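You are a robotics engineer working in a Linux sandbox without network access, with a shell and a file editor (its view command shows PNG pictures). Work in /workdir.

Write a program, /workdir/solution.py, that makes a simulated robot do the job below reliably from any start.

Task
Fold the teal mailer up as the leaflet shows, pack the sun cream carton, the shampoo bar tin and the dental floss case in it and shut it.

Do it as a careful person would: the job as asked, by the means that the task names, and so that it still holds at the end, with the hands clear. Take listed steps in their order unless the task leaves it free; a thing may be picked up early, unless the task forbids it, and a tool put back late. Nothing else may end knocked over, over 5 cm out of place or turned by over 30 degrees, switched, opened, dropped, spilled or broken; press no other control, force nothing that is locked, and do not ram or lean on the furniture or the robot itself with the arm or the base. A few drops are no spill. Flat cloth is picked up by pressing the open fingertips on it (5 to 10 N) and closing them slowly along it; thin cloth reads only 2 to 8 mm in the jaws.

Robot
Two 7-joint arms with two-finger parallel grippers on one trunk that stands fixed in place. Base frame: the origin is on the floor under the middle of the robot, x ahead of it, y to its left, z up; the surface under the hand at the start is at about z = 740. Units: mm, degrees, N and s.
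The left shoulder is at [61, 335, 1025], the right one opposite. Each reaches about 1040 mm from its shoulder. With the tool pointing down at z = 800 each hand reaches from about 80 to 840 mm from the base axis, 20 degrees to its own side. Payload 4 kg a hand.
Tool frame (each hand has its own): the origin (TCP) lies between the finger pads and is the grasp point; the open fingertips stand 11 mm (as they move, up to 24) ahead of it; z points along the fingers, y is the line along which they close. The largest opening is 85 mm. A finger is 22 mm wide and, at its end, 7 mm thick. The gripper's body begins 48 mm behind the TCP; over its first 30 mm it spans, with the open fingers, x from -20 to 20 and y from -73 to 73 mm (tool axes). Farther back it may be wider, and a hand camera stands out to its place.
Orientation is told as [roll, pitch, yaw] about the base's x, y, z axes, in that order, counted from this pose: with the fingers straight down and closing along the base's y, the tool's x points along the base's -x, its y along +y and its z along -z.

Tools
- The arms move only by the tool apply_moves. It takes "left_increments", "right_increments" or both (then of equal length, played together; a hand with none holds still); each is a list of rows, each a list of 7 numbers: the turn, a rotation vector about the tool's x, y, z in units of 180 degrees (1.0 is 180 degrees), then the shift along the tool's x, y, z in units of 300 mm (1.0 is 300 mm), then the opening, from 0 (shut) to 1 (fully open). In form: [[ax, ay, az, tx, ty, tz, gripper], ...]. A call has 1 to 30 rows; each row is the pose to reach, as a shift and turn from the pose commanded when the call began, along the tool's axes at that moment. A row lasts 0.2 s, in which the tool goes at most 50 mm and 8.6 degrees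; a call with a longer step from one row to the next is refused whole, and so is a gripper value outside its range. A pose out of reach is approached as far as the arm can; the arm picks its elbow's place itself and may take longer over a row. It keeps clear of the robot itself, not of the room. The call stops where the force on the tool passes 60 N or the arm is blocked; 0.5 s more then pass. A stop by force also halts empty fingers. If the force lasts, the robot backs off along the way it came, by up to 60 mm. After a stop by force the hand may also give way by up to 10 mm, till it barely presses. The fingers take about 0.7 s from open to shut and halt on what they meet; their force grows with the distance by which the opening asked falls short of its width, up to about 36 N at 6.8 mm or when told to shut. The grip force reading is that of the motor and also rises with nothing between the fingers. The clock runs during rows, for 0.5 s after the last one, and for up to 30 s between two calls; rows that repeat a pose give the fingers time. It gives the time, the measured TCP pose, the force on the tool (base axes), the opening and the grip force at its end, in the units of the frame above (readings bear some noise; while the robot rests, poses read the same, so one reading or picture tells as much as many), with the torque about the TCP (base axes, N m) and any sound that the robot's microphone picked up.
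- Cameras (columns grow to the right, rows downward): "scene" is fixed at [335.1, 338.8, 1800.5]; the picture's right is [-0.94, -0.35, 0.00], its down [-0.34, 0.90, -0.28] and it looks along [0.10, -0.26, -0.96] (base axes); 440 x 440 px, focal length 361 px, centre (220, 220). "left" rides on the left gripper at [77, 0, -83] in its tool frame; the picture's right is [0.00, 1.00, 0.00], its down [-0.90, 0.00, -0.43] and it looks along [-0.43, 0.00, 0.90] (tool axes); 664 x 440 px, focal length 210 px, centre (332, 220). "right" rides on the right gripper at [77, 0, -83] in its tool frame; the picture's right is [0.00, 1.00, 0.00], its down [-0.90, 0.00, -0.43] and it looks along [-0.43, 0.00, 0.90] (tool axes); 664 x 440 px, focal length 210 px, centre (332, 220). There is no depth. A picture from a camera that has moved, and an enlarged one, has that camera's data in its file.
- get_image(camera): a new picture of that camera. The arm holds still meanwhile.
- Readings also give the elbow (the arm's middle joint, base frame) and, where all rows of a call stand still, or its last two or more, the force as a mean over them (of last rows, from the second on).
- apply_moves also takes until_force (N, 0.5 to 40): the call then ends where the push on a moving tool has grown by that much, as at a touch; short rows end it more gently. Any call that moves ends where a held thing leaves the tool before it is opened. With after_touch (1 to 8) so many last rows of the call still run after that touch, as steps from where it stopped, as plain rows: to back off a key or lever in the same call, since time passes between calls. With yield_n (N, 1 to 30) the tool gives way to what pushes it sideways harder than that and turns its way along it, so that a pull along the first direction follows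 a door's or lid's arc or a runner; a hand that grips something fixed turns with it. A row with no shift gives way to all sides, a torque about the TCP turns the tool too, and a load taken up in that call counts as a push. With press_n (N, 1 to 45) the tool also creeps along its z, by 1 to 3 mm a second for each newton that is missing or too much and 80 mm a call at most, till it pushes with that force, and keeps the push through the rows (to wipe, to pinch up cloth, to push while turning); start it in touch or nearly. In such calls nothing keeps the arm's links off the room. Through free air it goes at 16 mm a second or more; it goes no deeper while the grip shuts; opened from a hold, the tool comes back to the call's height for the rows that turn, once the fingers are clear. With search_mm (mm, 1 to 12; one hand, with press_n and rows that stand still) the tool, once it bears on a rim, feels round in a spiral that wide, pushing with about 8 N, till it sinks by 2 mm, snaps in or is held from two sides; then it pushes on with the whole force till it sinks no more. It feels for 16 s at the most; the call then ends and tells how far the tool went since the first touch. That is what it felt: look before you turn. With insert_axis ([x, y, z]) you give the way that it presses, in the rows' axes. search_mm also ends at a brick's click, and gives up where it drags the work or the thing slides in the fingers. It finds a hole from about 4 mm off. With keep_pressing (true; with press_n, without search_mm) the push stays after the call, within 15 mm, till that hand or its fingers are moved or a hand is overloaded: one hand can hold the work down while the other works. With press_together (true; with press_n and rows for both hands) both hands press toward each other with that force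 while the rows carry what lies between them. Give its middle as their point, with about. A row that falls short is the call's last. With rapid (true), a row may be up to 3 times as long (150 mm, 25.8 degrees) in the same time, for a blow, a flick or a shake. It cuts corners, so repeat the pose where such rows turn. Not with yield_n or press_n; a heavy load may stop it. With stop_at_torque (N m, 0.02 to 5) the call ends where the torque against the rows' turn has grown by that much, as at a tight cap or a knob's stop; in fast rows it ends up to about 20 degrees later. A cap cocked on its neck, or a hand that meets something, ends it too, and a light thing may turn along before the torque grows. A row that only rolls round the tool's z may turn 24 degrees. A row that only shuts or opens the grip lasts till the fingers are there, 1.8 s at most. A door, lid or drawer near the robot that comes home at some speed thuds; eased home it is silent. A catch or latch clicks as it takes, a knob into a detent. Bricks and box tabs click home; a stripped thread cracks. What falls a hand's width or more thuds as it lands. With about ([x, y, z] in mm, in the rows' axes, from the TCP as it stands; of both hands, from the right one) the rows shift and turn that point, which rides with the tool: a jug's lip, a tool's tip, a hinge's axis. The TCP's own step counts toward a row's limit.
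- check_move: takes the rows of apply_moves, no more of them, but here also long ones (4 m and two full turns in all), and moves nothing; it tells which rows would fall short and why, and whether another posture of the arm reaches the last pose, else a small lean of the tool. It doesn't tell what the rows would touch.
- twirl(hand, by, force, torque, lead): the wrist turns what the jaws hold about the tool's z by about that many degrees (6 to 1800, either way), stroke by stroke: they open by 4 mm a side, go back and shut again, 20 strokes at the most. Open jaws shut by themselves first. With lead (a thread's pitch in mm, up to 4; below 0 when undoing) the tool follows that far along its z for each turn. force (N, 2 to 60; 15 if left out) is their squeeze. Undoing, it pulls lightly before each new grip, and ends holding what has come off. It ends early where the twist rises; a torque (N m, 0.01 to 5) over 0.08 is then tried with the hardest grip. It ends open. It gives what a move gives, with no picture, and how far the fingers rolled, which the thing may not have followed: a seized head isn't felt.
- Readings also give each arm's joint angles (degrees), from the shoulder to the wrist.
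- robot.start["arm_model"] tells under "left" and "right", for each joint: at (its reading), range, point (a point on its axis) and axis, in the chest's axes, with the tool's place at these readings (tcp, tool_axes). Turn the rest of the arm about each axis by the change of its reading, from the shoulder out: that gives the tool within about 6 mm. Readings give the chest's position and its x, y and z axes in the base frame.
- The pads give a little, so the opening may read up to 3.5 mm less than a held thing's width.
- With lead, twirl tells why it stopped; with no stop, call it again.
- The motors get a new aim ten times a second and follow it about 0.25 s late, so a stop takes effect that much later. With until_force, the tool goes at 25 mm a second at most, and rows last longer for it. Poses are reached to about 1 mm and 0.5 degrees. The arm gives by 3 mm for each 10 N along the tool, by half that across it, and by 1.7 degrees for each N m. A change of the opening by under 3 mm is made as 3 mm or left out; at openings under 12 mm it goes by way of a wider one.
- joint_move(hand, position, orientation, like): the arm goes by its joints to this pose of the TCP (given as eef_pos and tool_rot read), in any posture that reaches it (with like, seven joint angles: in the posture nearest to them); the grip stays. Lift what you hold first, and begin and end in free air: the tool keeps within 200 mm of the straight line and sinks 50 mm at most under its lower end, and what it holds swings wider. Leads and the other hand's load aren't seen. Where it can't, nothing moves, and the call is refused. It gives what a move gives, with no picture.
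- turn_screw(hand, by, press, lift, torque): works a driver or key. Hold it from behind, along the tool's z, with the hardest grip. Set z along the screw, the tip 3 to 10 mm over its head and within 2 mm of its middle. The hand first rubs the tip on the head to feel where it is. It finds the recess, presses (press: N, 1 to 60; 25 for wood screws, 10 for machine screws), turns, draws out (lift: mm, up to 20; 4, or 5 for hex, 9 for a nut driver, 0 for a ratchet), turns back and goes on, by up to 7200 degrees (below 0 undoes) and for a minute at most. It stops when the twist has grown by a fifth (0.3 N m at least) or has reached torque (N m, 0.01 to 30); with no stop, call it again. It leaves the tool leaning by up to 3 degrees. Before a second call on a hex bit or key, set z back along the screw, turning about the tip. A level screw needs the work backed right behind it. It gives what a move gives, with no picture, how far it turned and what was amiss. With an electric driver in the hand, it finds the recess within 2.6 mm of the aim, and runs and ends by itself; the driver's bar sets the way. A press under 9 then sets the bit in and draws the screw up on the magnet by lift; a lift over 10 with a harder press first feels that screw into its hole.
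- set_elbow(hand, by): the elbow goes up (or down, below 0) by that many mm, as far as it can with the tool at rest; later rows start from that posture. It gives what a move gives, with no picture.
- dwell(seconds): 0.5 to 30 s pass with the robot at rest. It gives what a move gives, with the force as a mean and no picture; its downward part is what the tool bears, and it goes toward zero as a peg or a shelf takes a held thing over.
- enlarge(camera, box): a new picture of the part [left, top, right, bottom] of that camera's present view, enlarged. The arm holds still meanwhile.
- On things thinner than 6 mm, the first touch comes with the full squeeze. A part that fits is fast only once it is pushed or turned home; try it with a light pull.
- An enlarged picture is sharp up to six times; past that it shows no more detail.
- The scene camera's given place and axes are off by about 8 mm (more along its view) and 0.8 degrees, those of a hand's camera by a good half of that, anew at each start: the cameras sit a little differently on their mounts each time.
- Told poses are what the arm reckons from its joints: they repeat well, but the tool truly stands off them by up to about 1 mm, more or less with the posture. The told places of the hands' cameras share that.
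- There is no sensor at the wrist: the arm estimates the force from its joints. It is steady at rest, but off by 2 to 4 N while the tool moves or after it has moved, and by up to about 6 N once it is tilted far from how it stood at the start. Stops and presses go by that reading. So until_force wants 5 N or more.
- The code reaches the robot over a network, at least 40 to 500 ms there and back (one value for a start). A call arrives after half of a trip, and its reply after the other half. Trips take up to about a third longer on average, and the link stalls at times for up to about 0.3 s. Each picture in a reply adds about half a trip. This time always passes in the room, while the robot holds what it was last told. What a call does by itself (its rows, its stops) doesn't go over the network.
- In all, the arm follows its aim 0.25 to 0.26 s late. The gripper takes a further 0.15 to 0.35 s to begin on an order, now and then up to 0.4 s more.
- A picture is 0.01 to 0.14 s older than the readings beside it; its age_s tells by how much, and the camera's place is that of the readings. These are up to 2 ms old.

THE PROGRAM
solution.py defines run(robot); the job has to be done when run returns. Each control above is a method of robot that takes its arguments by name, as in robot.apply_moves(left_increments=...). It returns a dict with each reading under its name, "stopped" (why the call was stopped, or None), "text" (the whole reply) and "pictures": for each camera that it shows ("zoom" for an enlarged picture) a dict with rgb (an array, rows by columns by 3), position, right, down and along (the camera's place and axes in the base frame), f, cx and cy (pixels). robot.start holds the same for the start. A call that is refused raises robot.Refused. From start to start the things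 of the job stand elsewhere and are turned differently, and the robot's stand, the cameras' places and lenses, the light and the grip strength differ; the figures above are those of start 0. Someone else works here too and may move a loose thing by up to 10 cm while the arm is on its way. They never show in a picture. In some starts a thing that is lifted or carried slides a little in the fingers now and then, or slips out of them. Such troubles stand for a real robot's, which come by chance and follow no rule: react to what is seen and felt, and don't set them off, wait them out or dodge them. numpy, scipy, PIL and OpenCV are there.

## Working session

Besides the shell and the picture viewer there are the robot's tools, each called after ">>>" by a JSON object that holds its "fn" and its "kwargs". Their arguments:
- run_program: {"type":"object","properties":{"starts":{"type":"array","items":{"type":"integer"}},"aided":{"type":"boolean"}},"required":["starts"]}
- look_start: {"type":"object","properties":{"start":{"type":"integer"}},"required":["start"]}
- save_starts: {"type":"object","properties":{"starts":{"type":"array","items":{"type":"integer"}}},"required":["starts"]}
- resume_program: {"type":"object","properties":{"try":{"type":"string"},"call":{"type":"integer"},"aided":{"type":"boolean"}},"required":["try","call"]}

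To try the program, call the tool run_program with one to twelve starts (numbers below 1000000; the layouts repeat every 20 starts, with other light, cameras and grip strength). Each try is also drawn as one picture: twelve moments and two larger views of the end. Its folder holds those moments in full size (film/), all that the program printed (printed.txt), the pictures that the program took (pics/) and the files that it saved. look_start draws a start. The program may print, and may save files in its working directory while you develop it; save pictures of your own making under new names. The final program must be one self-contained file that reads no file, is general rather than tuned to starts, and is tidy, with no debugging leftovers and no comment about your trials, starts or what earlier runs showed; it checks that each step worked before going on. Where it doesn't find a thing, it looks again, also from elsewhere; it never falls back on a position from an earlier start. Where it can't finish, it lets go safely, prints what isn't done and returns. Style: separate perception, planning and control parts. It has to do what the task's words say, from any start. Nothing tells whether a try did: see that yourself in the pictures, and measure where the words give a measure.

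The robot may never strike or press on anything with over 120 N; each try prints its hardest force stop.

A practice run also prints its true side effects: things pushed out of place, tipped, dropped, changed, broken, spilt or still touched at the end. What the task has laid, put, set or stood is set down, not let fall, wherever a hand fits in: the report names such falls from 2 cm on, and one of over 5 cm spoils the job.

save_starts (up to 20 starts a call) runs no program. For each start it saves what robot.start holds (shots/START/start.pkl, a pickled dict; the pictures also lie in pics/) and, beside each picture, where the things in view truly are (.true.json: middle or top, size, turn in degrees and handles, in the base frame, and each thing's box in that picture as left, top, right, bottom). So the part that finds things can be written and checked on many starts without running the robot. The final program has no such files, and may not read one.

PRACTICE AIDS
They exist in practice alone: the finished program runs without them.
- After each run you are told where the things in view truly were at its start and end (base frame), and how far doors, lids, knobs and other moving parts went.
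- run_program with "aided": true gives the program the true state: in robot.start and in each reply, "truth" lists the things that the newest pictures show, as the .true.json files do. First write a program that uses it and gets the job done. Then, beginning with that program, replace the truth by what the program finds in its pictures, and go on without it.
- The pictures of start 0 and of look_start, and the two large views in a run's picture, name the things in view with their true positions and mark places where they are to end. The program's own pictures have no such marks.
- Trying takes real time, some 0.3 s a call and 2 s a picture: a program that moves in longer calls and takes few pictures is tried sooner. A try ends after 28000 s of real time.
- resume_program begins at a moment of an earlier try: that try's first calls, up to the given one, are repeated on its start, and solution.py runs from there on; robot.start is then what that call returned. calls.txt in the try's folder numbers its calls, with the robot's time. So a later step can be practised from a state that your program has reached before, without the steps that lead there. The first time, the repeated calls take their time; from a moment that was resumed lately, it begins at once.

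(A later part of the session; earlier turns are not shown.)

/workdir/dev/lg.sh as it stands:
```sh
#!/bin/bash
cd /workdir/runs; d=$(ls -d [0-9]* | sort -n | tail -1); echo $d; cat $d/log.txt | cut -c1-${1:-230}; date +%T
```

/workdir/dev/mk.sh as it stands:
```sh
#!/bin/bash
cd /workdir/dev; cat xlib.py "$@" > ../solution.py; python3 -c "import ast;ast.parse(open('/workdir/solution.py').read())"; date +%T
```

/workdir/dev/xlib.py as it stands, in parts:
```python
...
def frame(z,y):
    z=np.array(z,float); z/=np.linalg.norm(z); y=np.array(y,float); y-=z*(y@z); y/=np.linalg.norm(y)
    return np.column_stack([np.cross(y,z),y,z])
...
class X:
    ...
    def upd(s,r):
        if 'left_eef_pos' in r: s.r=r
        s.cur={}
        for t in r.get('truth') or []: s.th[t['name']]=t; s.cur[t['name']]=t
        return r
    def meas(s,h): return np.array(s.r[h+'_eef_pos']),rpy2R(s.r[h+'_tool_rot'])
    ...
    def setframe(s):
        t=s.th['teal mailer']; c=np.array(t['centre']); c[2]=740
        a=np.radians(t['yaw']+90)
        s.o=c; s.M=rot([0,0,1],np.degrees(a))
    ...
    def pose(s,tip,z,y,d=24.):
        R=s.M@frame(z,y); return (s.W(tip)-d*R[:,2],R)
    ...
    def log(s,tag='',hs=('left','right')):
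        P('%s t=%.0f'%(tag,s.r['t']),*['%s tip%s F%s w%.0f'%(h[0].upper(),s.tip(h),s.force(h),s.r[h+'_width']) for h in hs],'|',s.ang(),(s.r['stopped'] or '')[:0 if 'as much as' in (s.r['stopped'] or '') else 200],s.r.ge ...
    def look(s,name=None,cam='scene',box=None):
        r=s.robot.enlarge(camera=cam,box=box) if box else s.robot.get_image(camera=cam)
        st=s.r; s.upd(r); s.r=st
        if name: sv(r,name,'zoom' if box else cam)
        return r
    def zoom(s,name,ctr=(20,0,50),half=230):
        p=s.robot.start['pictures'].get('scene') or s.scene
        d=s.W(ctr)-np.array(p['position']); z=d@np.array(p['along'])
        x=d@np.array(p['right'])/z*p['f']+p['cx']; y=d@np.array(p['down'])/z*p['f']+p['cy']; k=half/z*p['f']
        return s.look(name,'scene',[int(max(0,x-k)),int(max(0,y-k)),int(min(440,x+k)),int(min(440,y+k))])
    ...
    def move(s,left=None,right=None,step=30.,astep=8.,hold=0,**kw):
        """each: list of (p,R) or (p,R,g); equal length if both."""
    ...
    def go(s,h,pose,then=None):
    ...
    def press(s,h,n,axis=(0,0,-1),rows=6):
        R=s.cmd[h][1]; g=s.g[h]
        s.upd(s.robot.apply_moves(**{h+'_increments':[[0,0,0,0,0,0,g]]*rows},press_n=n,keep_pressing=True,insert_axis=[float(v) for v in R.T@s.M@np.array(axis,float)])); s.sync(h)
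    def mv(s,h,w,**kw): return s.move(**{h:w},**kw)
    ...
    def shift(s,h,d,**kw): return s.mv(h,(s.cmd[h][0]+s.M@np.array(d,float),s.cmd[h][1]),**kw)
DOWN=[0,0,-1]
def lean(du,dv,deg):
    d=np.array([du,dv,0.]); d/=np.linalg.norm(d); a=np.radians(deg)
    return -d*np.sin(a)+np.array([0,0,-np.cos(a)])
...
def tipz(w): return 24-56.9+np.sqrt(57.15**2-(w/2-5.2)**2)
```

```bash
/workdir/dev/lg.sh
```

```text
016_start0
press t=8 L tip[  9.2 -20.1  10.6] F[-0.6  2.5 24. ] w0 R tip[ 186.1 -375.7  244.3] F[0.4 1.2 0.4] w0 |  | box [-1.  -0.2  1. ] yaw -99 tilt 0  
down t=16 L tip[  9.2 -20.2  10.6] F[-0.8  2.7 28.9] w0 R tip[-161.   -59.8  -24.3] F[ 0.  -0.1 -0.4] w0 |  | box [-1.  -0.2  1. ] yaw -99 tilt 0  
in t=18 L tip[  9.2 -20.2  10.6] F[-0.7  2.7 28.9] w0 R tip[-146.2  -59.4  -23.8] F[-2.3  0.3 -0.3] w0 |  | box [-1.  -0.2  1. ] yaw -99 tilt 0  
arc t=20 L tip[  9.2 -20.2  10.6] F[-0.7  2.7 28.8] w0 R tip[-146.1  -60.1  -13.3] F[-5.7  0.3 -3.5] w0 | F=5 | box [-1.  -0.2  1. ] yaw -99 tilt 0  
arc t=21 L tip[  9.3 -20.2  10.6] F[-0.6  2.7 28.7] w0 R tip[-146.   -60.4   -5.6] F[-10.    0.2  -6.2] w0 | F=10 | box [-1.  -0.2  1. ] yaw -99 tilt 0  
arc t=22 L tip[ 12.6 -20.3  10.7] F[ 4.5  4.  28.1] w0 R tip[-139.1  -61.4    7.3] F[-12.7  -2.   -0.2] w0 | F=19 | box [3.  0.5 1. ] yaw -98 tilt 0  
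arc t=23 L tip[ 12.6 -20.3  10.7] F[ 4.5  4.6 29. ] w0 R tip[-134.2  -60.9   18.4] F[-14.4  -2.7   2.1] w0 | F=29 | box [3.  0.5 1. ] yaw -98 tilt 0  
arc t=25 L tip[ 12.6 -20.3  10.8] F[ 4.4  4.4 29.2] w0 R tip[-118.7  -58.8   27.2] F[-8.6  1.9  2.1] w0 | F=47 | box [3.  0.5 1. ] yaw -98 tilt 0  
arc t=26 L tip[ 12.7 -20.3  10.8] F[ 4.3  4.4 29.2] w0 R tip[-104.1  -59.1   33.5] F[-5.9  0.9  2.2] w0 | F=60 | box [3.  0.5 1. ] yaw -98 tilt 0  
rel t=28 R tip[-160.   -60.3   33.2] F[-1.6  1.2  0.5] w0 | F=29 | box [3.  0.5 1. ] yaw -98 tilt 0  
push t=31 L tip[ 12.6 -20.4  10.8] F[ 4.1  4.4 29.1] w0 R tip[-92.  -59.1  40.7] F[-5.3 -0.1  0.3] w0 | F=76 | box [3.  0.5 1. ] yaw -98 tilt 0  
rel t=32 R tip[-155.3  -59.7   33. ] F[-0.7  0.7 -1. ] w0 | F=37 | box [3.  0.5 1. ] yaw -98 tilt 0  
push t=35 L tip[ 12.7 -20.4  10.8] F[ 4.5  3.6 29.1] w0 R tip[-77.6 -59.5  40.4] F[-3.5  0.2  0.9] w0 | F=88 | box [3.  0.5 1. ] yaw -98 tilt 0  
rel t=37 R tip[-155.1  -59.8   33.3] F[-0.8 -0.2  0.5] w0 | F=43 | box [3.  0.5 1. ] yaw -98 tilt 0  
push t=39 L tip[ 12.6 -20.4  10.8] F[ 4.6  3.1 29. ] w0 R tip[-69.4 -59.5  39.1] F[-7.1  1.2 -1.9] w0 | F=98 | box [3.  0.5 1. ] yaw -98 tilt 0  
rel t=41 R tip[-155.3  -59.3   33. ] F[ 0.7  1.  -0. ] w0 | F=48 | box [3.  0.5 1. ] yaw -98 tilt 0  
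push t=44 L tip[ 12.6 -20.4  10.8] F[ 4.6  3.  29. ] w0 R tip[-58.5 -59.3  40.7] F[-5.8 -0.6 -0.1] w0 | F=112 | box [3.  0.5 1. ] yaw -98 tilt 0  
rel t=46 R tip[-155.7  -59.7   33. ] F[0.3 1.  0.3] w0 | F=57 | box [3.  0.5 1. ] yaw -98 tilt 0  
 t=46 L tip[ 12.6 -20.5  10.8] F[ 4.9  3.  29.2] w0 R tip[-155.7  -59.7   33. ] F[0.3 1.  0.3] w0 | F=57 | box [3.  0.5 1. ] yaw -98 tilt 0  
20s t=67 L tip[ 12.4 -20.7  10.8] F[ 4.6  2.8 29.1] w0 R tip[-155.7  -59.7   33. ] F[0.8 1.2 0.9] w0 | F=57 | box [3.  0.5 1. ] yaw -98 tilt 0  
05:19:14
```

```bash
cd /workdir/dev; tail -4 ../runs/016_start0/calls.txt; cat > e5.py <<'EOF'
def run(robot):
    x=X(robot); x.setframe(); x.scene=x.look()['pictures']['scene']
    x.shift('left',[0,0,15])
    zz=lean(1,.3,50)
    x.mv('left',[x.pose([50,0,25],zz,[0,1,0]),x.pose([50,0,12],zz,[0,1,0])])
    x.press('left',30); x.log('press')
    Y=[0,1,0]
    def lp(u,w,zl=DOWN,v=-50):
        R=frame(zl,Y); return x.pose(np.array([u,v,w])+11*R[:,0],zl,Y)
    def arc(a,r=50):
        a=np.radians(a); return lp(-66.5-r*np.cos(a)-1.5*np.sin(a),1.5+r*np.sin(a)-1.5*np.cos(a))
    for top in (130,150,165,178):
        x.mv('right',[lp(-135,45)]+[arc(a) for a in list(range(90,top,10))+[top]],hold=2); x.log('push')
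        if top==178: x.zoom('b',(-70,0,0),200)
        x.mv('right',[arc(a) for a in range(top,89,-10)]+[lp(-135,45)],hold=3); x.log('rel',['right'])
    x.zoom('c',(-70,0,0),200); x.log()
    x.upd(robot.dwell(seconds=20)); x.log('20s')
EOF
./mk.sh e5.py
```

```text
23 43.9 s apply_moves
24 46.1 s apply_moves
25 46.4 s enlarge
26 67.3 s dwell
05:20:37
```

>>> {"fn": "resume_program", "kwargs": {"try": "016_start0", "call": 25, "aided": true}}

```text
start 0: the program ran to its end; ended at 99 s after 15 calls; force stops 0; side effects: post box is still touched; picture: runs/017_start0/film.png
truly, at the start (base frame, mm): teal mailer middle [355.0, 145.0, 741.0], turned -99.0 degrees; sun cream carton middle [333.0, -232.0, 756.0], turned -76.0 degrees; teal mailer inside top [359.0, 145.0, 743.0], turned -99.0 degrees; shampoo bar tin middle [410.0, -205.0, 755.0], turned -87.0 degrees; dental floss case middle [497.0, -209.0, 754.0], turned -73.0 degrees; toiletry board middle [417.0, -216.0, 745.0], turned -79.0 degrees; teal mailer back wall middle [457.0, 130.0, 741.0], turned to -0.0 degrees (shut 90.0, open 0.0); teal mailer lid middle [557.0, 114.0, 741.0], turned to 0.0 degrees (shut 90.0, open 0.0); teal mailer right back ear middle [435.0, -4.0, 741.0], turned to 0.0 degrees (shut 90.0, open 0.0); teal mailer left back ear middle [476.0, 263.0, 741.0], turned to 0.0 degrees (shut 90.0, open 0.0); teal mailer right lid wing middle [538.0, -9.0, 741.0], turned to 0.0 degrees (shut 90.0, open 0.0); teal mailer right outer wall middle [332.0, 2.0, 741.0], turned to 0.0 degrees (shut 90.0, open 0.0); teal mailer left lid wing middle [576.0, 237.0, 741.0], turned to 0.0 degrees (shut 90.0, open 0.0); teal mailer left outer wall middle [377.0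, 289.0, 741.0], turned to 0.0 degrees (shut 90.0, open 0.0); teal mailer right inner wall middle [320.0, -76.0, 741.0], turned to 0.0 degrees (shut 90.0, open 0.0); teal mailer front wall middle [253.0, 161.0, 741.0], turned to 0.0 degrees (shut 90.0, open 0.0)
truly, at the end (base frame, mm): teal mailer middle [357.0, 145.0, 741.0], turned -98.0 degrees; sun cream carton middle [333.0, -232.0, 756.0], turned -76.0 degrees; teal mailer inside top [361.0, 144.0, 743.0], turned -98.0 degrees; shampoo bar tin middle [410.0, -205.0, 755.0], turned -87.0 degrees; dental floss case middle [497.0, -209.0, 754.0], turned -73.0 degrees; teal mailer back wall middle [459.0, 130.0, 742.0], turned to 0.1 degrees (shut 90.0, open 0.0); teal mailer front wall middle [292.0, 154.0, 778.0], turned to 91.1 degrees (shut 90.0, open 0.0); teal mailer right front ear middle [255.0, 30.0, 777.0], turned to -39.9 degrees (shut 90.0, open 0.0); teal mailer left back ear middle [477.0, 264.0, 742.0], turned to 0.0 degrees (shut 90.0, open 0.0); teal mailer lid middle [560.0, 115.0, 742.0], turned to -0.1 degrees (shut 90.0, open 0.0); teal mailer right back ear middle [438.0, -4.0, 742.0], turned to 0.3 degrees (shut 90.0, open 0.0); teal mailer left outer wall middle [378.0, 288.0, 742.0], turned to 0.1 degrees (shut 90.0, open 0.0); teal mailer right outer wall middle [336.0, 1.0, 742.0], turned to 0.1 degrees (shut 90.0, open 0.0); teal mailer left lid wing middle [578.0, 238.0, 742.0], turned to -0.0 degrees (shut 90.0, open 0.0); teal mailer right lid wing middle [542.0, -8.0, 742.0], turned to -0.0 degrees (shut 90.0, open 0.0); teal mailer left front ear middle [291.0, 284.0, 777.0], turned to -39.9 degrees (shut 90.0, open 0.0)
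truly, parts that move: teal mailer back wall turns from 90 (shut) to 0 (open) degrees: -0 at the start, -0 to 0.2 on the way, 0.1 at the end; teal mailer lid turns from 90 (shut) to 0 (open) degrees: 0 at the start, -0.3 to 0 on the way, -0.1 at the end; teal mailer right back ear turns from 90 (shut) to 0 (open) degrees: 0 at the start, 0 to 0.3 on the way, 0.3 at the end; teal mailer left back ear turns from 90 (shut) to 0 (open) degrees: 0 at the start, 0 to 0 on the way, 0 at the end; teal mailer right lid wing turns from 90 (shut) to 0 (open) degrees: 0 at the start, 0 to 0 on the way, -0 at the end; teal mailer right outer wall turns from 90 (shut) to 0 (open) degrees: 0 at the start, 0 to 0.3 on the way, 0.1 at the end; teal mailer left lid wing turns from 90 (shut) to 0 (open) degrees: 0 at the start, 0 to 0 on the way, -0 at the end; teal mailer left outer wall turns from 90 (shut) to 0 (open) degrees: 0 at the start, 0 to 0.2 on the way, 0.1 at the end
```

```bash
/workdir/dev/lg.sh
```

```text
017_start0
SHORT left 14 [ -8.   71.2 -41.7  80.2   8.8  78.8 151.2]
press t=51 L tip[50.9 -0.3 10.8] F[ 0.4  1.6 23.9] w0 R tip[-159.8  -57.3   32.7] F[0.8 1.6 1.4] w0 | F=57 | box [-1.  -0.1  1. ] yaw -98 tilt 0  
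push t=54 L tip[51.  -0.3 10.8] F[-0.   2.2 29. ] w0 R tip[-47.7 -50.3  41.2] F[-2.7  0.4  1.6] w0 | F=130 | box [-1.  -0.1  1. ] yaw -98 tilt 0  
rel t=57 R tip[-145.4  -50.6   44.9] F[-0.8  0.9  0.4] w0 | F=67 | box [-1.  -0.1  1. ] yaw -98 tilt 0  
push t=60 L tip[51.1 -0.4 10.8] F[ 0.4  2.2 28.8] w0 R tip[-39.1 -50.5  32.7] F[-9.2 -2.6 11.7] w0 | F=143 lFE=-16 rFE=-16 | box [-1.  -0.1  1. ] yaw -98 tilt 0  
rel t=63 R tip[-145.7  -50.6   45.7] F[ 0.1 -0.1  0.9] w0 | F=76 rFE=-5 | box [-1.  -0.1  1. ] yaw -98 tilt 0  
push t=67 L tip[51.2 -0.5 10.8] F[ 0.8  2.1 28.5] w0 R tip[-33.8 -50.4  25.2] F[-12.8  -7.7  24.8] w0 | F=153 lFE=-48 rFE=-48 | box [-1.  -0.1  1. ] yaw -98 tilt 0  
rel t=70 R tip[-145.8  -50.6   45.7] F[-0.4 -0.7  0.1] w0 | F=84 rFE=-31 | box [-1.  -0.1  1. ] yaw -98 tilt 0  
push t=74 L tip[51.3 -0.4 10.8] F[ 1.   2.1 28.5] w0 R tip[-30.5 -50.8  18.1] F[-10.   -6.9  29.7] w0 | F=162 lFE=-79 rFE=-79 | box [-1.  -0.1  1. ] yaw -98 tilt 0  
rel t=78 R tip[-145.6  -50.4   44.6] F[-1.2 -0.7  0.3] w0 | F=91 lFE=-40 rFE=-40 | box [-1.  -0.1  1. ] yaw -98 tilt 0  
 t=78 L tip[51.4 -0.4 10.8] F[ 0.6  1.9 29. ] w0 R tip[-145.6  -50.4   44.6] F[-1.2 -0.7  0.3] w0 | F=91 lFE=-40 rFE=-40 | box [-1.  -0.1  1. ] yaw -98 tilt 0  
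20s t=99 L tip[51.5 -0.7 10.8] F[ 0.7  1.7 29. ] w0 R tip[-145.5  -50.3   44.7] F[-1.2 -0.2 -0. ] w0 | F=91 lFE=-40 rFE=-40 | box [-1.  -0.1  1. ] yaw -98 tilt 0  
05:22:07
```

```bash
cd /workdir/dev; cat > e6.py <<'EOF'
def run(robot):
    x=X(robot); x.setframe()
    x.move(right=x.cmd['right']+(0.3,),left=x.cmd['left']+(0,),hold=3)
    zl=lean(-1,0,3); hw=x.r['right_width']/2; tz=tipz(2*hw); Y=[-1,0,0]; sg=-Y[0]
    def lp(u,w,al=3,v=-40):
        zl=lean(-1,0,al)
        R=frame(zl,Y); return x.pose(np.array([u,v,w])-sg*hw*R[:,1],R[:,2],R[:,1],tz)
    def lt(): 
        p,R=x.meas('right'); return x.L(p+tz*R[:,2]+sg*hw*R[:,1])
    x.go('right',lp(-150,40))
    zz=lean(1,.3,45)
    x.go('left',x.pose([15,-40,20],zz,[0,1,0]))
    x.mv('left',x.pose([15,-40,10],zz,[0,1,0]))
    x.press('left',38); x.log('press')
    k=0
    def shot():
        nonlocal k
        x.look('z%d'%k,'right',[310,215,400,275]); k+=1
    x.mv('right',lp(-148,8,9))
    x.mv('right',lp(-143,-5,9),until_force=5); x.log('touch %s'%lt()); w0=lt()[2]-.3
    shot()
    x.mv('right',lp(-143,w0-5,9),hold=2); x.log('dig %s'%lt())
    shot()
    x.mv('right',lp(-129,w0-5,9),hold=2); x.log('in %s'%lt())
    shot()
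    x.mv('right',lp(-130,w0,9),hold=2); x.log('up %s'%lt())
    shot()
    L=72.5; kk=8
    arc=lambda a,**kw:lp(-66.5-(L-kk)*np.cos(np.radians(a)),w0+L*np.sin(np.radians(a)),9-a*.5)
    for a in (4,8,12,16,20,25,30,40):
        x.mv('right',arc(a),hold=1); x.log('arc %d %s'%(a,lt())); shot()
EOF
cat > mont.py <<'EOF'
import sys,glob,os
from PIL import Image
d=sorted(glob.glob('/workdir/runs/[0-9]*'),key=lambda s:int(os.path.basename(s).split('_')[0]))[-1]
a=sys.argv[1:]
if a[0].startswith('@'): d=glob.glob('/workdir/runs/'+a.pop(0)[1:]+'*')[0]
cols=int(a.pop(0)); sc=float(a.pop(0))
fs=[f for p in a for f in sorted(glob.glob(f'{d}/{p}.png'),key=os.path.getmtime)]
ims=[Image.open(f).convert('RGB') for f in fs]
ims=[i.resize((int(i.width*sc),int(i.height*sc)),Image.LANCZOS).point(lambda v:int(255*(v/255)**.7)) for i in ims]
w=max(i.width for i in ims); h=max(i.height for i in ims)
W=Image.new('RGB',(w*cols,h*((len(ims)+cols-1)//cols)))
from PIL import ImageDraw
for k,i in enumerate(ims):
    ImageDraw.Draw(i).text((3,3),os.path.basename(fs[k])[:-4],fill=(255,255,0)); W.paste(i,((k%cols)*w,(k//cols)*h))
W.save('/tmp/m.png')
EOF
./mk.sh e6.py
```

```text
05:24:08
```

>>> {"fn": "run_program", "kwargs": {"starts": [1], "aided": true}}

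```text
start 1: the program ran to its end; ended at 34 s after 30 calls; force stops 0; side effects: post box is still touched; picture: runs/018_start1/film.png
truly, at the start (base frame, mm): teal mailer middle [427.0, 112.0, 741.0], turned -105.0 degrees; sun cream carton middle [396.0, -327.0, 756.0], turned -70.0 degrees; teal mailer inside top [431.0, 111.0, 743.0], turned -105.0 degrees; shampoo bar tin middle [469.0, -292.0, 755.0], turned -81.0 degrees; dental floss case middle [556.0, -286.0, 754.0], turned -67.0 degrees; teal mailer back wall middle [527.0, 86.0, 741.0], turned to -0.0 degrees (shut 90.0, open 0.0); teal mailer right outer wall middle [390.0, -28.0, 741.0], turned to 0.0 degrees (shut 90.0, open 0.0); teal mailer front wall middle [328.0, 139.0, 741.0], turned to 0.0 degrees (shut 90.0, open 0.0); teal mailer right back ear middle [491.0, -45.0, 741.0], turned to 0.0 degrees (shut 90.0, open 0.0); teal mailer left outer wall middle [464.0, 252.0, 741.0], turned to 0.0 degrees (shut 90.0, open 0.0); teal mailer right wall top middle [379.0, -67.0, 741.0], turned to 0.0 degrees (shut 90.0, open 0.0); teal mailer left back ear middle [560.0, 216.0, 741.0], turned to 0.0 degrees (shut 90.0, open 0.0); toiletry board middle [477.0, -302.0, 745.0], turned -73.0 degrees; teal mailer lid middle [625.0, 59.0, 741.0], turned to 0.0 degrees (shut 90.0, open 0.0); teal mailer right front ear middle [294.0, 8.0, 741.0], turned to -0.0 degrees (shut 90.0, open 0.0); teal mailer left front ear middle [363.0, 269.0, 741.0], turned to -0.0 degrees (shut 90.0, open 0.0)
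truly, at the end (base frame, mm): teal mailer middle [428.0, 111.0, 741.0], turned -105.0 degrees; sun cream carton middle [396.0, -327.0, 756.0], turned -70.0 degrees; teal mailer inside top [432.0, 110.0, 743.0], turned -105.0 degrees; shampoo bar tin middle [469.0, -292.0, 755.0], turned -81.0 degrees; dental floss case middle [556.0, -286.0, 754.0], turned -67.0 degrees; teal mailer front wall middle [329.0, 138.0, 741.0], turned to 0.0 degrees (shut 90.0, open 0.0); teal mailer back wall middle [528.0, 85.0, 741.0], turned to 0.0 degrees (shut 90.0, open 0.0); teal mailer right front ear middle [296.0, 7.0, 742.0], turned to 0.0 degrees (shut 90.0, open 0.0); teal mailer right outer wall middle [391.0, -29.0, 742.0], turned to 0.4 degrees (shut 90.0, open 0.0); teal mailer right back ear middle [492.0, -45.0, 742.0], turned to 0.0 degrees (shut 90.0, open 0.0); teal mailer right wall top middle [381.0, -67.0, 742.0], turned to -0.0 degrees (shut 90.0, open 0.0); teal mailer lid middle [626.0, 59.0, 742.0], turned to -0.0 degrees (shut 90.0, open 0.0); teal mailer left outer wall middle [465.0, 252.0, 742.0], turned to 0.0 degrees (shut 90.0, open 0.0); teal mailer left back ear middle [561.0, 216.0, 742.0], turned to 0.0 degrees (shut 90.0, open 0.0); teal mailer left front ear middle [365.0, 268.0, 742.0], turned to 0.0 degrees (shut 90.0, open 0.0); teal mailer right inner wall middle [371.0, -105.0, 742.0], turned to -0.0 degrees (shut 90.0, open 0.0)
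truly, parts that move: teal mailer back wall turns from 90 (shut) to 0 (open) degrees: -0 at the start, -0 to -0 on the way, 0 at the end; teal mailer right outer wall turns from 90 (shut) to 0 (open) degrees: 0 at the start, 0 to 0.4 on the way, 0.4 at the end; teal mailer front wall turns from 90 (shut) to 0 (open) degrees: 0 at the start, 0 to 11.2 on the way, 0 at the end; teal mailer right back ear turns from 90 (shut) to 0 (open) degrees: 0 at the start, 0 to 0 on the way, 0 at the end; teal mailer left outer wall turns from 90 (shut) to 0 (open) degrees: 0 at the start, 0 to 0 on the way, 0 at the end; teal mailer right wall top turns from 90 (shut) to 0 (open) degrees: 0 at the start, 0 to 0 on the way, -0 at the end; teal mailer left back ear turns from 90 (shut) to 0 (open) degrees: 0 at the start, 0 to 0 on the way, 0 at the end; teal mailer lid turns from 90 (shut) to 0 (open) degrees: 0 at the start, 0 to 0 on the way, -0 at the end
```

```bash
/workdir/dev/lg.sh; python3 /workdir/dev/mont.py 4 0.6 'z?' 'z??'
```

```text
018_start1
press t=13 L tip[ 15.  -39.3   9.7] F[-5.7  2.9 30.5] w0 R tip[-137.7  -40.2   40.8] F[ 0.3 -0.5 -0.1] w25 |  | box [0. 0. 1.] yaw -105 tilt 0  
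touch [-145.   -39.7    0.7] t=15 L tip[ 15.  -39.3   9.7] F[-7.4  3.5 38.8] w0 R tip[-132.5  -39.8    2.4] F[0.8 0.4 0.8] w25 |  | box [0. 0. 1.] yaw -105 tilt 0  
dig [-144.7  -39.4    0.5] t=17 L tip[ 15.  -39.3   9.7] F[-7.2  3.7 38.7] w0 R tip[-132.2  -39.4    2.2] F[-1.4 -1.8 10.9] w26 |  | box [0. 0. 1.] yaw -105 tilt 0  
in [-136.9  -39.1    0.4] t=19 L tip[ 16.5 -39.4   9.8] F[-4.1  2.3 38. ] w0 R tip[-124.4  -38.9    2.1] F[-8.1 -1.7  8.3] w27 |  | box [1.  0.3 1. ] yaw -105 tilt 0  
up [-136.8  -39.     0.5] t=21 L tip[ 16.6 -39.4   9.8] F[-4.3  2.2 38.1] w0 R tip[-124.3  -38.9    2.2] F[-7.4  1.4 -0.8] w26 |  | box [1.  0.3 1. ] yaw -105 tilt 0  
arc 4 [-136.5  -39.2    5.5] t=22 L tip[ 16.8 -39.5   9.8] F[-4.2  2.2 38.1] w0 R tip[-123.9  -39.1    6.8] F[-7.7  0.4 -2.4] w26 | F=4 | box [1.  0.3 1. ] yaw -105 tilt 0  
arc 8 [-136.   -39.1   10.2] t=24 L tip[ 16.8 -39.5   9.8] F[-3.9  1.9 37.9] w0 R tip[-123.4  -39.    11. ] F[-6.8  1.4 -2.3] w26 | F=8 | box [ 1.2 -0.7  1. ] yaw -105 tilt 0  
arc 12 [-135.2  -39.5   14.7] t=26 L tip[ 16.9 -39.5   9.8] F[-4.   2.  37.9] w0 R tip[-122.5  -39.4   15.1] F[-6.8  0.4 -3.7] w26 | F=11 | box [ 1.2 -0.7  1. ] yaw -105 tilt 0  
arc 16 [-128.5  -39.7   19.7] t=27 L tip[ 16.9 -39.5   9.8] F[-3.9  1.9 38. ] w0 R tip[-115.9  -39.7   19.8] F[ 0.9 -0.5  0.2] w25 |  | box [ 1.2 -0.7  1. ] yaw -105 tilt 0  
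arc 20 [-127.2  -40.1   25.1] t=29 L tip[ 16.9 -39.5   9.8] F[-3.9  2.1 38. ] w0 R tip[-114.6  -40.    24.7] F[ 0.4  0.3 -0.9] w25 |  | box [ 1.2 -0.7  1. ] yaw -105 tilt 0  
arc 25 [-124.5  -39.6   31.1] t=30 L tip[ 16.9 -39.5   9.8] F[-4.2  2.2 38.2] w0 R tip[-111.9  -39.5   30. ] F[-1.6 -0.  -0.1] w25 |  | box [ 1.2 -0.7  1. ] yaw -105 tilt 0  
arc 30 [-122.2  -39.9   36.5] t=32 L tip[ 17.  -39.5   9.8] F[-4.   2.  38.1] w0 R tip[-109.6  -39.9   35. ] F[-0.8 -1.6 -0.5] w25 |  | box [ 1.2 -0.7  1. ] yaw -105 tilt 0  
arc 40 [-115.7  -40.2   47.3] t=34 L tip[ 17.  -39.6   9.8] F[-4.   2.  38.1] w0 R tip[-103.3  -40.2   44.7] F[ 1.1 -0.9 -1.5] w25 |  | box [ 1.2 -0.7  1. ] yaw -105 tilt 0  
05:24:53
```

View /tmp/m.png

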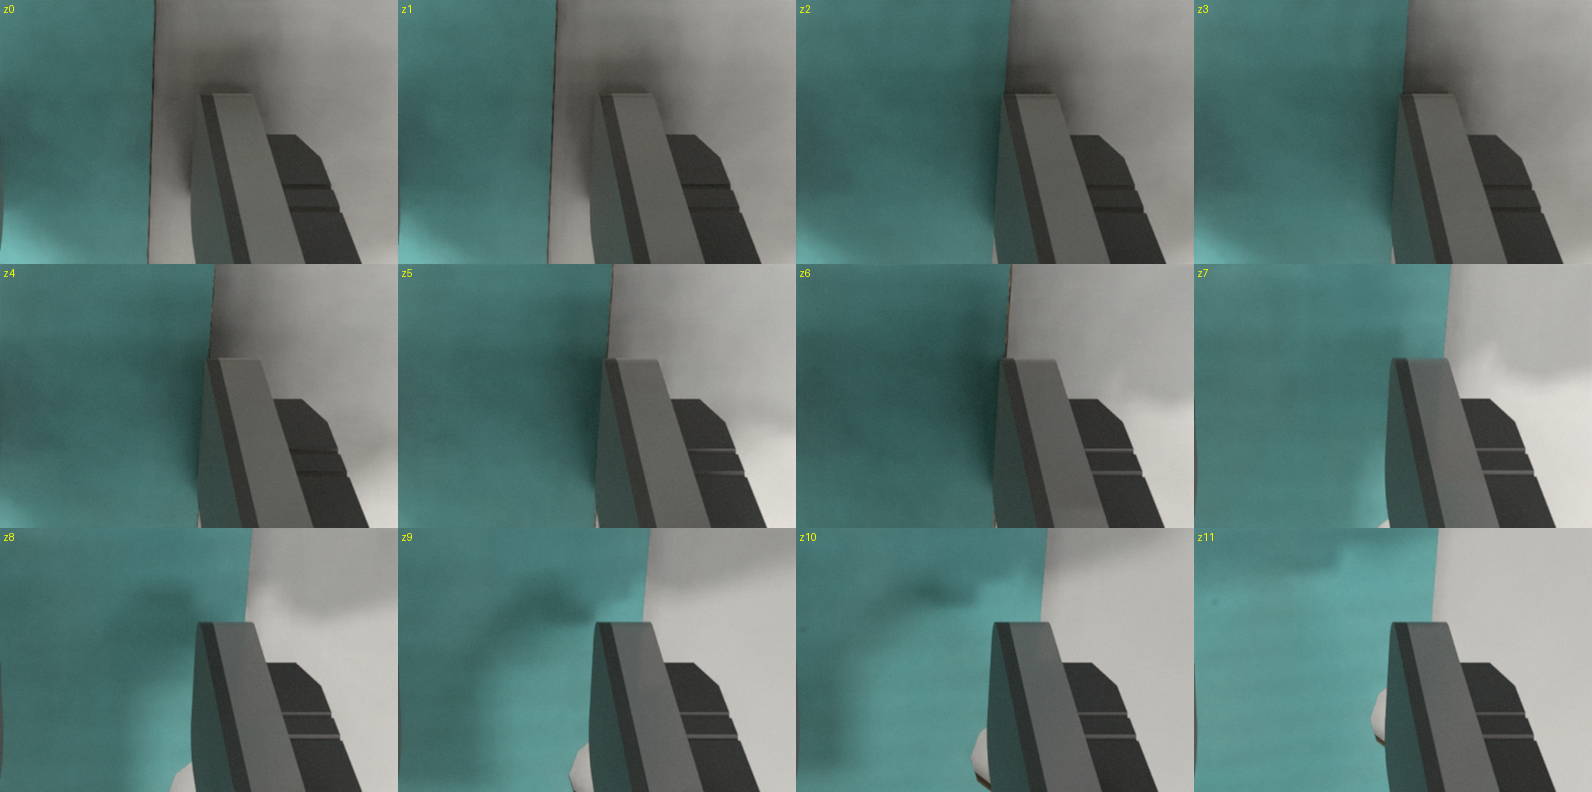

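```bash
cd /workdir; ls; ls dev runs; cat dev/xlib.py; cat dev/mk.sh dev/lg.sh
```

```text
dev
pics
runs
shots
solution.py
start0
dev:
e1.py
e2.py
e3.py
e4.py
e5.py
e6.py
gortho.py
kin.py
lg.sh
mk.sh
mont.py
ortho.py
t1.py
xlib.py

runs:
002_start16
003_start16
004_start16
005_start16
006_start16
007_start16
008_start1
009_start1
010_start1
011_start1
012_start1
013_start1
014_start1
015_start1
016_start0
017_start0
018_start1
import numpy as np, pickle, time
from PIL import Image
from scipy.spatial.transform import Rotation as Rot, Slerp
R0=np.diag([-1.,1.,-1.])
def rpy2R(a): return Rot.from_euler('xyz',a,degrees=True).as_matrix()@R0
def R2rpy(R): return Rot.from_matrix(R@R0).as_euler('xyz',degrees=True)
def rot(axis,deg):
    a=np.array(axis,float); return Rot.from_rotvec(a/np.linalg.norm(a)*np.radians(deg)).as_matrix()
def frame(z,y):
    z=np.array(z,float); z/=np.linalg.norm(z); y=np.array(y,float); y-=z*(y@z); y/=np.linalg.norm(y)
    return np.column_stack([np.cross(y,z),y,z])
def sv(r,n,c='zoom'):
    Image.fromarray(r['pictures'][c]['rgb']).save(n+'.png')
    pickle.dump({'pic':dict(r['pictures'][c]),'truth':r.get('truth')},open(n+'.pkl','wb'))

SH={'teal mailer back wall':'B','teal mailer front wall':'F','teal mailer lid':'Lid','teal mailer tuck flap':'T'}
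for s_,c_ in (('left','l'),('right','r')):
    for n_,a_ in (('back ear','BE'),('front ear','FE'),('outer wall','O'),('wall top','W'),('inner wall','I'),('lid wing','G')):
        SH['teal mailer %s %s'%(s_,n_)]=c_+a_
np.set_printoptions(precision=1,suppress=True,linewidth=200)
def P(*a):
    with open('log.txt','a') as f: print(*a,file=f)
class X:
    def __init__(s,robot):
        s.robot=robot; s.r=robot.start; s.th={}; s.cmd={}; s.g={}; s.n=0
        s.K={h:Kin(ARM[h]) for h in ARM}
        for h in ('left','right'):
            s.sync(h); w=s.r[h+'_width']; s.g[h]=0. if w<6 else min(1.,w/85.)
        s.upd(s.r)
    def upd(s,r):
        if 'left_eef_pos' in r: s.r=r
        s.cur={}
        for t in r.get('truth') or []: s.th[t['name']]=t; s.cur[t['name']]=t
        return r
    def meas(s,h): return np.array(s.r[h+'_eef_pos']),rpy2R(s.r[h+'_tool_rot'])
    def sync(s,h): s.cmd[h]=s.meas(h)
    def setframe(s):
        t=s.th['teal mailer']; c=np.array(t['centre']); c[2]=740
        a=np.radians(t['yaw']+90)
        s.o=c; s.M=rot([0,0,1],np.degrees(a))
    def W(s,p): return s.o+s.M@np.array(p,float)
    def L(s,p): return s.M.T@(np.array(p,float)-s.o)
    def pose(s,tip,z,y,d=24.):
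        R=s.M@frame(z,y); return (s.W(tip)-d*R[:,2],R)
    def tip(s,h,d=24.):
        p,R=s.meas(h); return s.L(p+d*R[:,2])
    def force(s,h): return s.M.T@np.array(s.r.get(h+'_mean force',s.r[h+'_wrist_force']))
    def ang(s):
        m=s.cur.get('teal mailer')
        return ' '.join('%s=%.0f'%(SH[n],t['now']) for n,t in sorted(s.cur.items(),key=lambda a:SH.get(a[0],'')) if n in SH and abs(t['now'])>.4)+(' | box %s yaw %.0f tilt %s'%(s.L(m['centre']),m['yaw'],m['tilt']) if m else '')
    def log(s,tag='',hs=('left','right')):
        P('%s t=%.0f'%(tag,s.r['t']),*['%s tip%s F%s w%.0f'%(h[0].upper(),s.tip(h),s.force(h),s.r[h+'_width']) for h in hs],'|',s.ang(),(s.r['stopped'] or '')[:0 if 'as much as' in (s.r['stopped'] or '') else 200],s.r.get('sound','') or '')
    def look(s,name=None,cam='scene',box=None):
        r=s.robot.enlarge(camera=cam,box=box) if box else s.robot.get_image(camera=cam)
        st=s.r; s.upd(r); s.r=st
        if name: sv(r,name,'zoom' if box else cam)
        return r
    def zoom(s,name,ctr=(20,0,50),half=230):
        p=s.robot.start['pictures'].get('scene') or s.scene
        d=s.W(ctr)-np.array(p['position']); z=d@np.array(p['along'])
        x=d@np.array(p['right'])/z*p['f']+p['cx']; y=d@np.array(p['down'])/z*p['f']+p['cy']; k=half/z*p['f']
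        return s.look(name,'scene',[int(max(0,x-k)),int(max(0,y-k)),int(min(440,x+k)),int(min(440,y+k))])
    def jm(s,h,pose,like=None):
        kw={} if like is None else {'like':list(like)}
        s.upd(s.robot.joint_move(hand=h,position=[float(v) for v in pose[0]],orientation=[float(v) for v in R2rpy(pose[1])],**kw)); s.sync(h)
    def move(s,left=None,right=None,step=30.,astep=8.,hold=0,**kw):
        """each: list of (p,R) or (p,R,g); equal length if both."""
        W={h:(w if isinstance(w,list) else [w]) for h,w in (('left',left),('right',right)) if w is not None}
        n=max(len(w) for w in W.values()); rows={h:[] for h in W}
        cur={h:s.cmd[h]+(s.g[h],) for h in W}
        for i in range(n):
            tg={h:(lambda a,h=h:a if len(a)==3 else a+(cur[h][2],))(tuple(W[h][min(i,len(W[h])-1)])) for h in W}
            m=1
            for h in W:
                m=max(m,int(np.ceil(np.linalg.norm(tg[h][0]-cur[h][0])/step)),int(np.ceil(np.degrees(Rot.from_matrix(cur[h][1].T@tg[h][1]).magnitude())/astep)))
            for h in W:
                rv=Rot.from_matrix(cur[h][1].T@tg[h][1]).as_rotvec()
                for k in range(1,m+1):
                    f=k/m; rows[h].append((cur[h][0]*(1-f)+tg[h][0]*f,cur[h][1]@Rot.from_rotvec(rv*f).as_matrix(),cur[h][2]*(1-f)+tg[h][2]*f))
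            cur=tg
        for h in W: rows[h]+=[rows[h][-1]]*hold
        N=len(next(iter(rows.values())))
        for a in range(0,N,30):
            args={}
            for h in W:
                p0,R0_=s.cmd[h]
                args[h+'_increments']=[[float(v) for v in list(Rot.from_matrix(R0_.T@R).as_rotvec()/np.pi)+list(R0_.T@(p-p0)/300)+[np.clip(g,0,1)]] for p,R,g in rows[h][a:a+30]]
            r=s.upd(s.robot.apply_moves(**args,**kw))
            for h in W:
                p,R,g=rows[h][a:a+30][-1]; s.cmd[h]=(p,R); s.g[h]=g
                if r['stopped'] or 'press_n' in kw or 'yield_n' in kw: s.sync(h)
            for h in W:
                e=np.linalg.norm(s.meas(h)[0]-s.cmd[h][0])
                if e>5+.7*np.linalg.norm(s.force(h)): P('SHORT',h,round(e),s.q(h)); s.sync(h)
            if r['stopped']: break
        return r
    def q(s,h): return np.array(s.r[h+'_joint angles'])
    def go(s,h,pose,then=None):
        best=None; rs=np.random.RandomState(0); K=s.K[h]
        for i in range(12):
            q,ok=K.ik(pose,np.clip(s.q(h)+(rs.randn(7)*[30,20,40,10,60,20,90] if i else 0),K.rng[:,0],K.rng[:,1]),centre=3.)
            if not ok: continue
            sl=K.slack(q); q2=q
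            for p in then or []:
                q2,ok=K.ik(p,q2); sl=min(sl,K.slack(q2)) if ok else -50
            sc=min(sl,25)-.03*np.abs(q-s.q(h)).sum()-.1*max(0,1200-K.fk(q)[2][3][2])
            if best is None or sc>best[0]: best=(sc,q)
        s.jm(h,pose,best[1])
    def press(s,h,n,axis=(0,0,-1),rows=6):
        R=s.cmd[h][1]; g=s.g[h]
        s.upd(s.robot.apply_moves(**{h+'_increments':[[0,0,0,0,0,0,g]]*rows},press_n=n,keep_pressing=True,insert_axis=[float(v) for v in R.T@s.M@np.array(axis,float)])); s.sync(h)
    def mv(s,h,w,**kw): return s.move(**{h:w},**kw)
    def grip(s,h,g,n=4): return s.mv(h,s.cmd[h]+(g,),hold=n)
    def shift(s,h,d,**kw): return s.mv(h,(s.cmd[h][0]+s.M@np.array(d,float),s.cmd[h][1]),**kw)
DOWN=[0,0,-1]
def lean(du,dv,deg):
    d=np.array([du,dv,0.]); d/=np.linalg.norm(d); a=np.radians(deg)
    return -d*np.sin(a)+np.array([0,0,-np.cos(a)])
class Kin:
    def __init__(s,m,chest=(0,0,1024.9)):
        s.at=np.array(m['at']); s.rng=np.array(m['range']); s.pt=np.array(m['point'])+chest
        ax=np.array(m['axis']); s.ax=ax/np.linalg.norm(ax,axis=1)[:,None]
        s.tcp=np.array(m['tcp'])+chest; U,_,V=np.linalg.svd(np.array(m['tool_axes']).T); s.R=U@V
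        s.K=[np.array([[0,-a[2],a[1]],[a[2],0,-a[0]],[-a[1],a[0],0]]) for a in s.ax]; s.K2=[k@k for k in s.K]
    def fk(s,q):
        R=np.eye(3); t=np.zeros(3); P=np.zeros((7,3)); A=np.zeros((7,3))
        d=np.radians(np.asarray(q)-s.at); sn=np.sin(d); cs=np.cos(d)
        for i in range(7):
            P[i]=R@s.pt[i]+t; A[i]=R@s.ax[i]
            R=R@(np.eye(3)+sn[i]*s.K[i]+(1-cs[i])*s.K2[i]); t=P[i]-R@s.pt[i]
        return R@s.tcp+t,R@s.R,P,A
    def ik(s,pose,q,it=60,margin=4,centre=0.):
        q=np.array(q,float); lo=s.rng[:,0]+margin; hi=s.rng[:,1]-margin
        for k in range(it):
            p,R,P,A=s.fk(q)
            e=np.r_[(pose[0]-p)/300,Rot.from_matrix(pose[1]@R.T).as_rotvec()]
            if np.abs(e).max()<5e-4 and (centre==0 or k>it//2): return q,True
            J=np.vstack([np.cross(A,p-P).T/300,A.T]); w=np.ones(7)
            for _ in range(2):
                Jw=J*w; Ji=Jw.T@np.linalg.inv(Jw@Jw.T+1e-4*np.eye(6)); dq=np.degrees(Ji@e)*w
                if centre and k<=it//2:
                    z=(2*q-lo-hi)/(hi-lo); dq+=(np.eye(7)-Ji@Jw)@(-centre*z**7)*w
                bad=((q+dq<lo)&(dq<0))|((q+dq>hi)&(dq>0))
                if not bad.any(): break
                w[bad]=0
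            q=np.clip(q+dq*min(1,20/max(1e-9,np.abs(dq).max())),lo,hi)
        return q,False
    def slack(s,q): return np.minimum(q-s.rng[:,0],s.rng[:,1]-q).min()

ARM={'left': {'at': [7.16, 20.66, -30.66, 83.41, 10.56, 78.81, 141.76], 'range': [[-175.0, 175.0], [-126.0, 126.0], [-175.0, 175.0], [2.0, 145.0], [-175.0, 175.0], [-117.0, 117.0], [-175.0, 175.0]], 'point': [[60.0, 330.0, -128.4], [60.7, 335.3, 0.0], [135.1, 332.4, 196.9], [205.0, 318.1, 394.9], [361.9, 186.4, 355.6], [443.4, 122.0, 335.0], [443.3, 121.8, 167.5]], 'axis': [[0.0, 0.0, -1.0], [0.1247, 0.9922, 0.0], [0.35, -0.044, 0.9357], [0.5807, 0.794, -0.1799], [0.7703, -0.6074, -0.194], [0.6191, 0.7853, -0.0002], [-0.0001, -0.0001, -1.0]], 'slides': [False, False, False, False, False, False, False], 'tcp': [443.3, 121.8, 25.5], 'tool_axes': [[-1.0, 0.0003, 0.0001], [0.0003, 1.0, -0.0001], [-0.0001, -0.0001, -1.0]]}, 'right': {'at': [-25.67, 27.05, -53.87, 90.44, 22.54, 74.02, 148.46], 'range': [[-175.0, 175.0], [-126.0, 126.0], [-175.0, 175.0], [2.0, 145.0], [-175.0, 175.0], [-117.0, 117.0], [-175.0, 175.0]], 'point': [[60.0, -330.0, -128.4], [57.7, -334.8, 0.0], [141.1, -382.0, 187.4], [224.9, -418.1, 377.1], [393.2, -308.1, 322.1], [480.0, -254.7, 293.0], [480.1, -254.8, 125.5]], 'axis': [[0.0, 0.0, 1.0], [0.4331, 0.9013, 0.0], [-0.4098, 0.197, -0.8906], [-0.393, 0.843, 0.3673], [-0.82, -0.502, 0.275], [-0.5225, 0.8526, -0.0013], [-0.0009, 0.001, 1.0]], 'slides': [False, False, False, False, False, False, False], 'tcp': [480.2, -254.9, -16.5], 'tool_axes': [[-1.0, 0.0008, -0.0009], [0.0008, 1.0, -0.001], [0.0009, -0.001, -1.0]]}}

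def tipz(w): return 24-56.9+np.sqrt(57.15**2-(w/2-5.2)**2)
#!/bin/bash
cd /workdir/dev; cat xlib.py "$@" > ../solution.py; python3 -c "import ast;ast.parse(open('/workdir/solution.py').read())"; date +%T
#!/bin/bash
cd /workdir/runs; d=$(ls -d [0-9]* | sort -n | tail -1); echo $d; cat $d/log.txt | cut -c1-${1:-230}; date +%T
```

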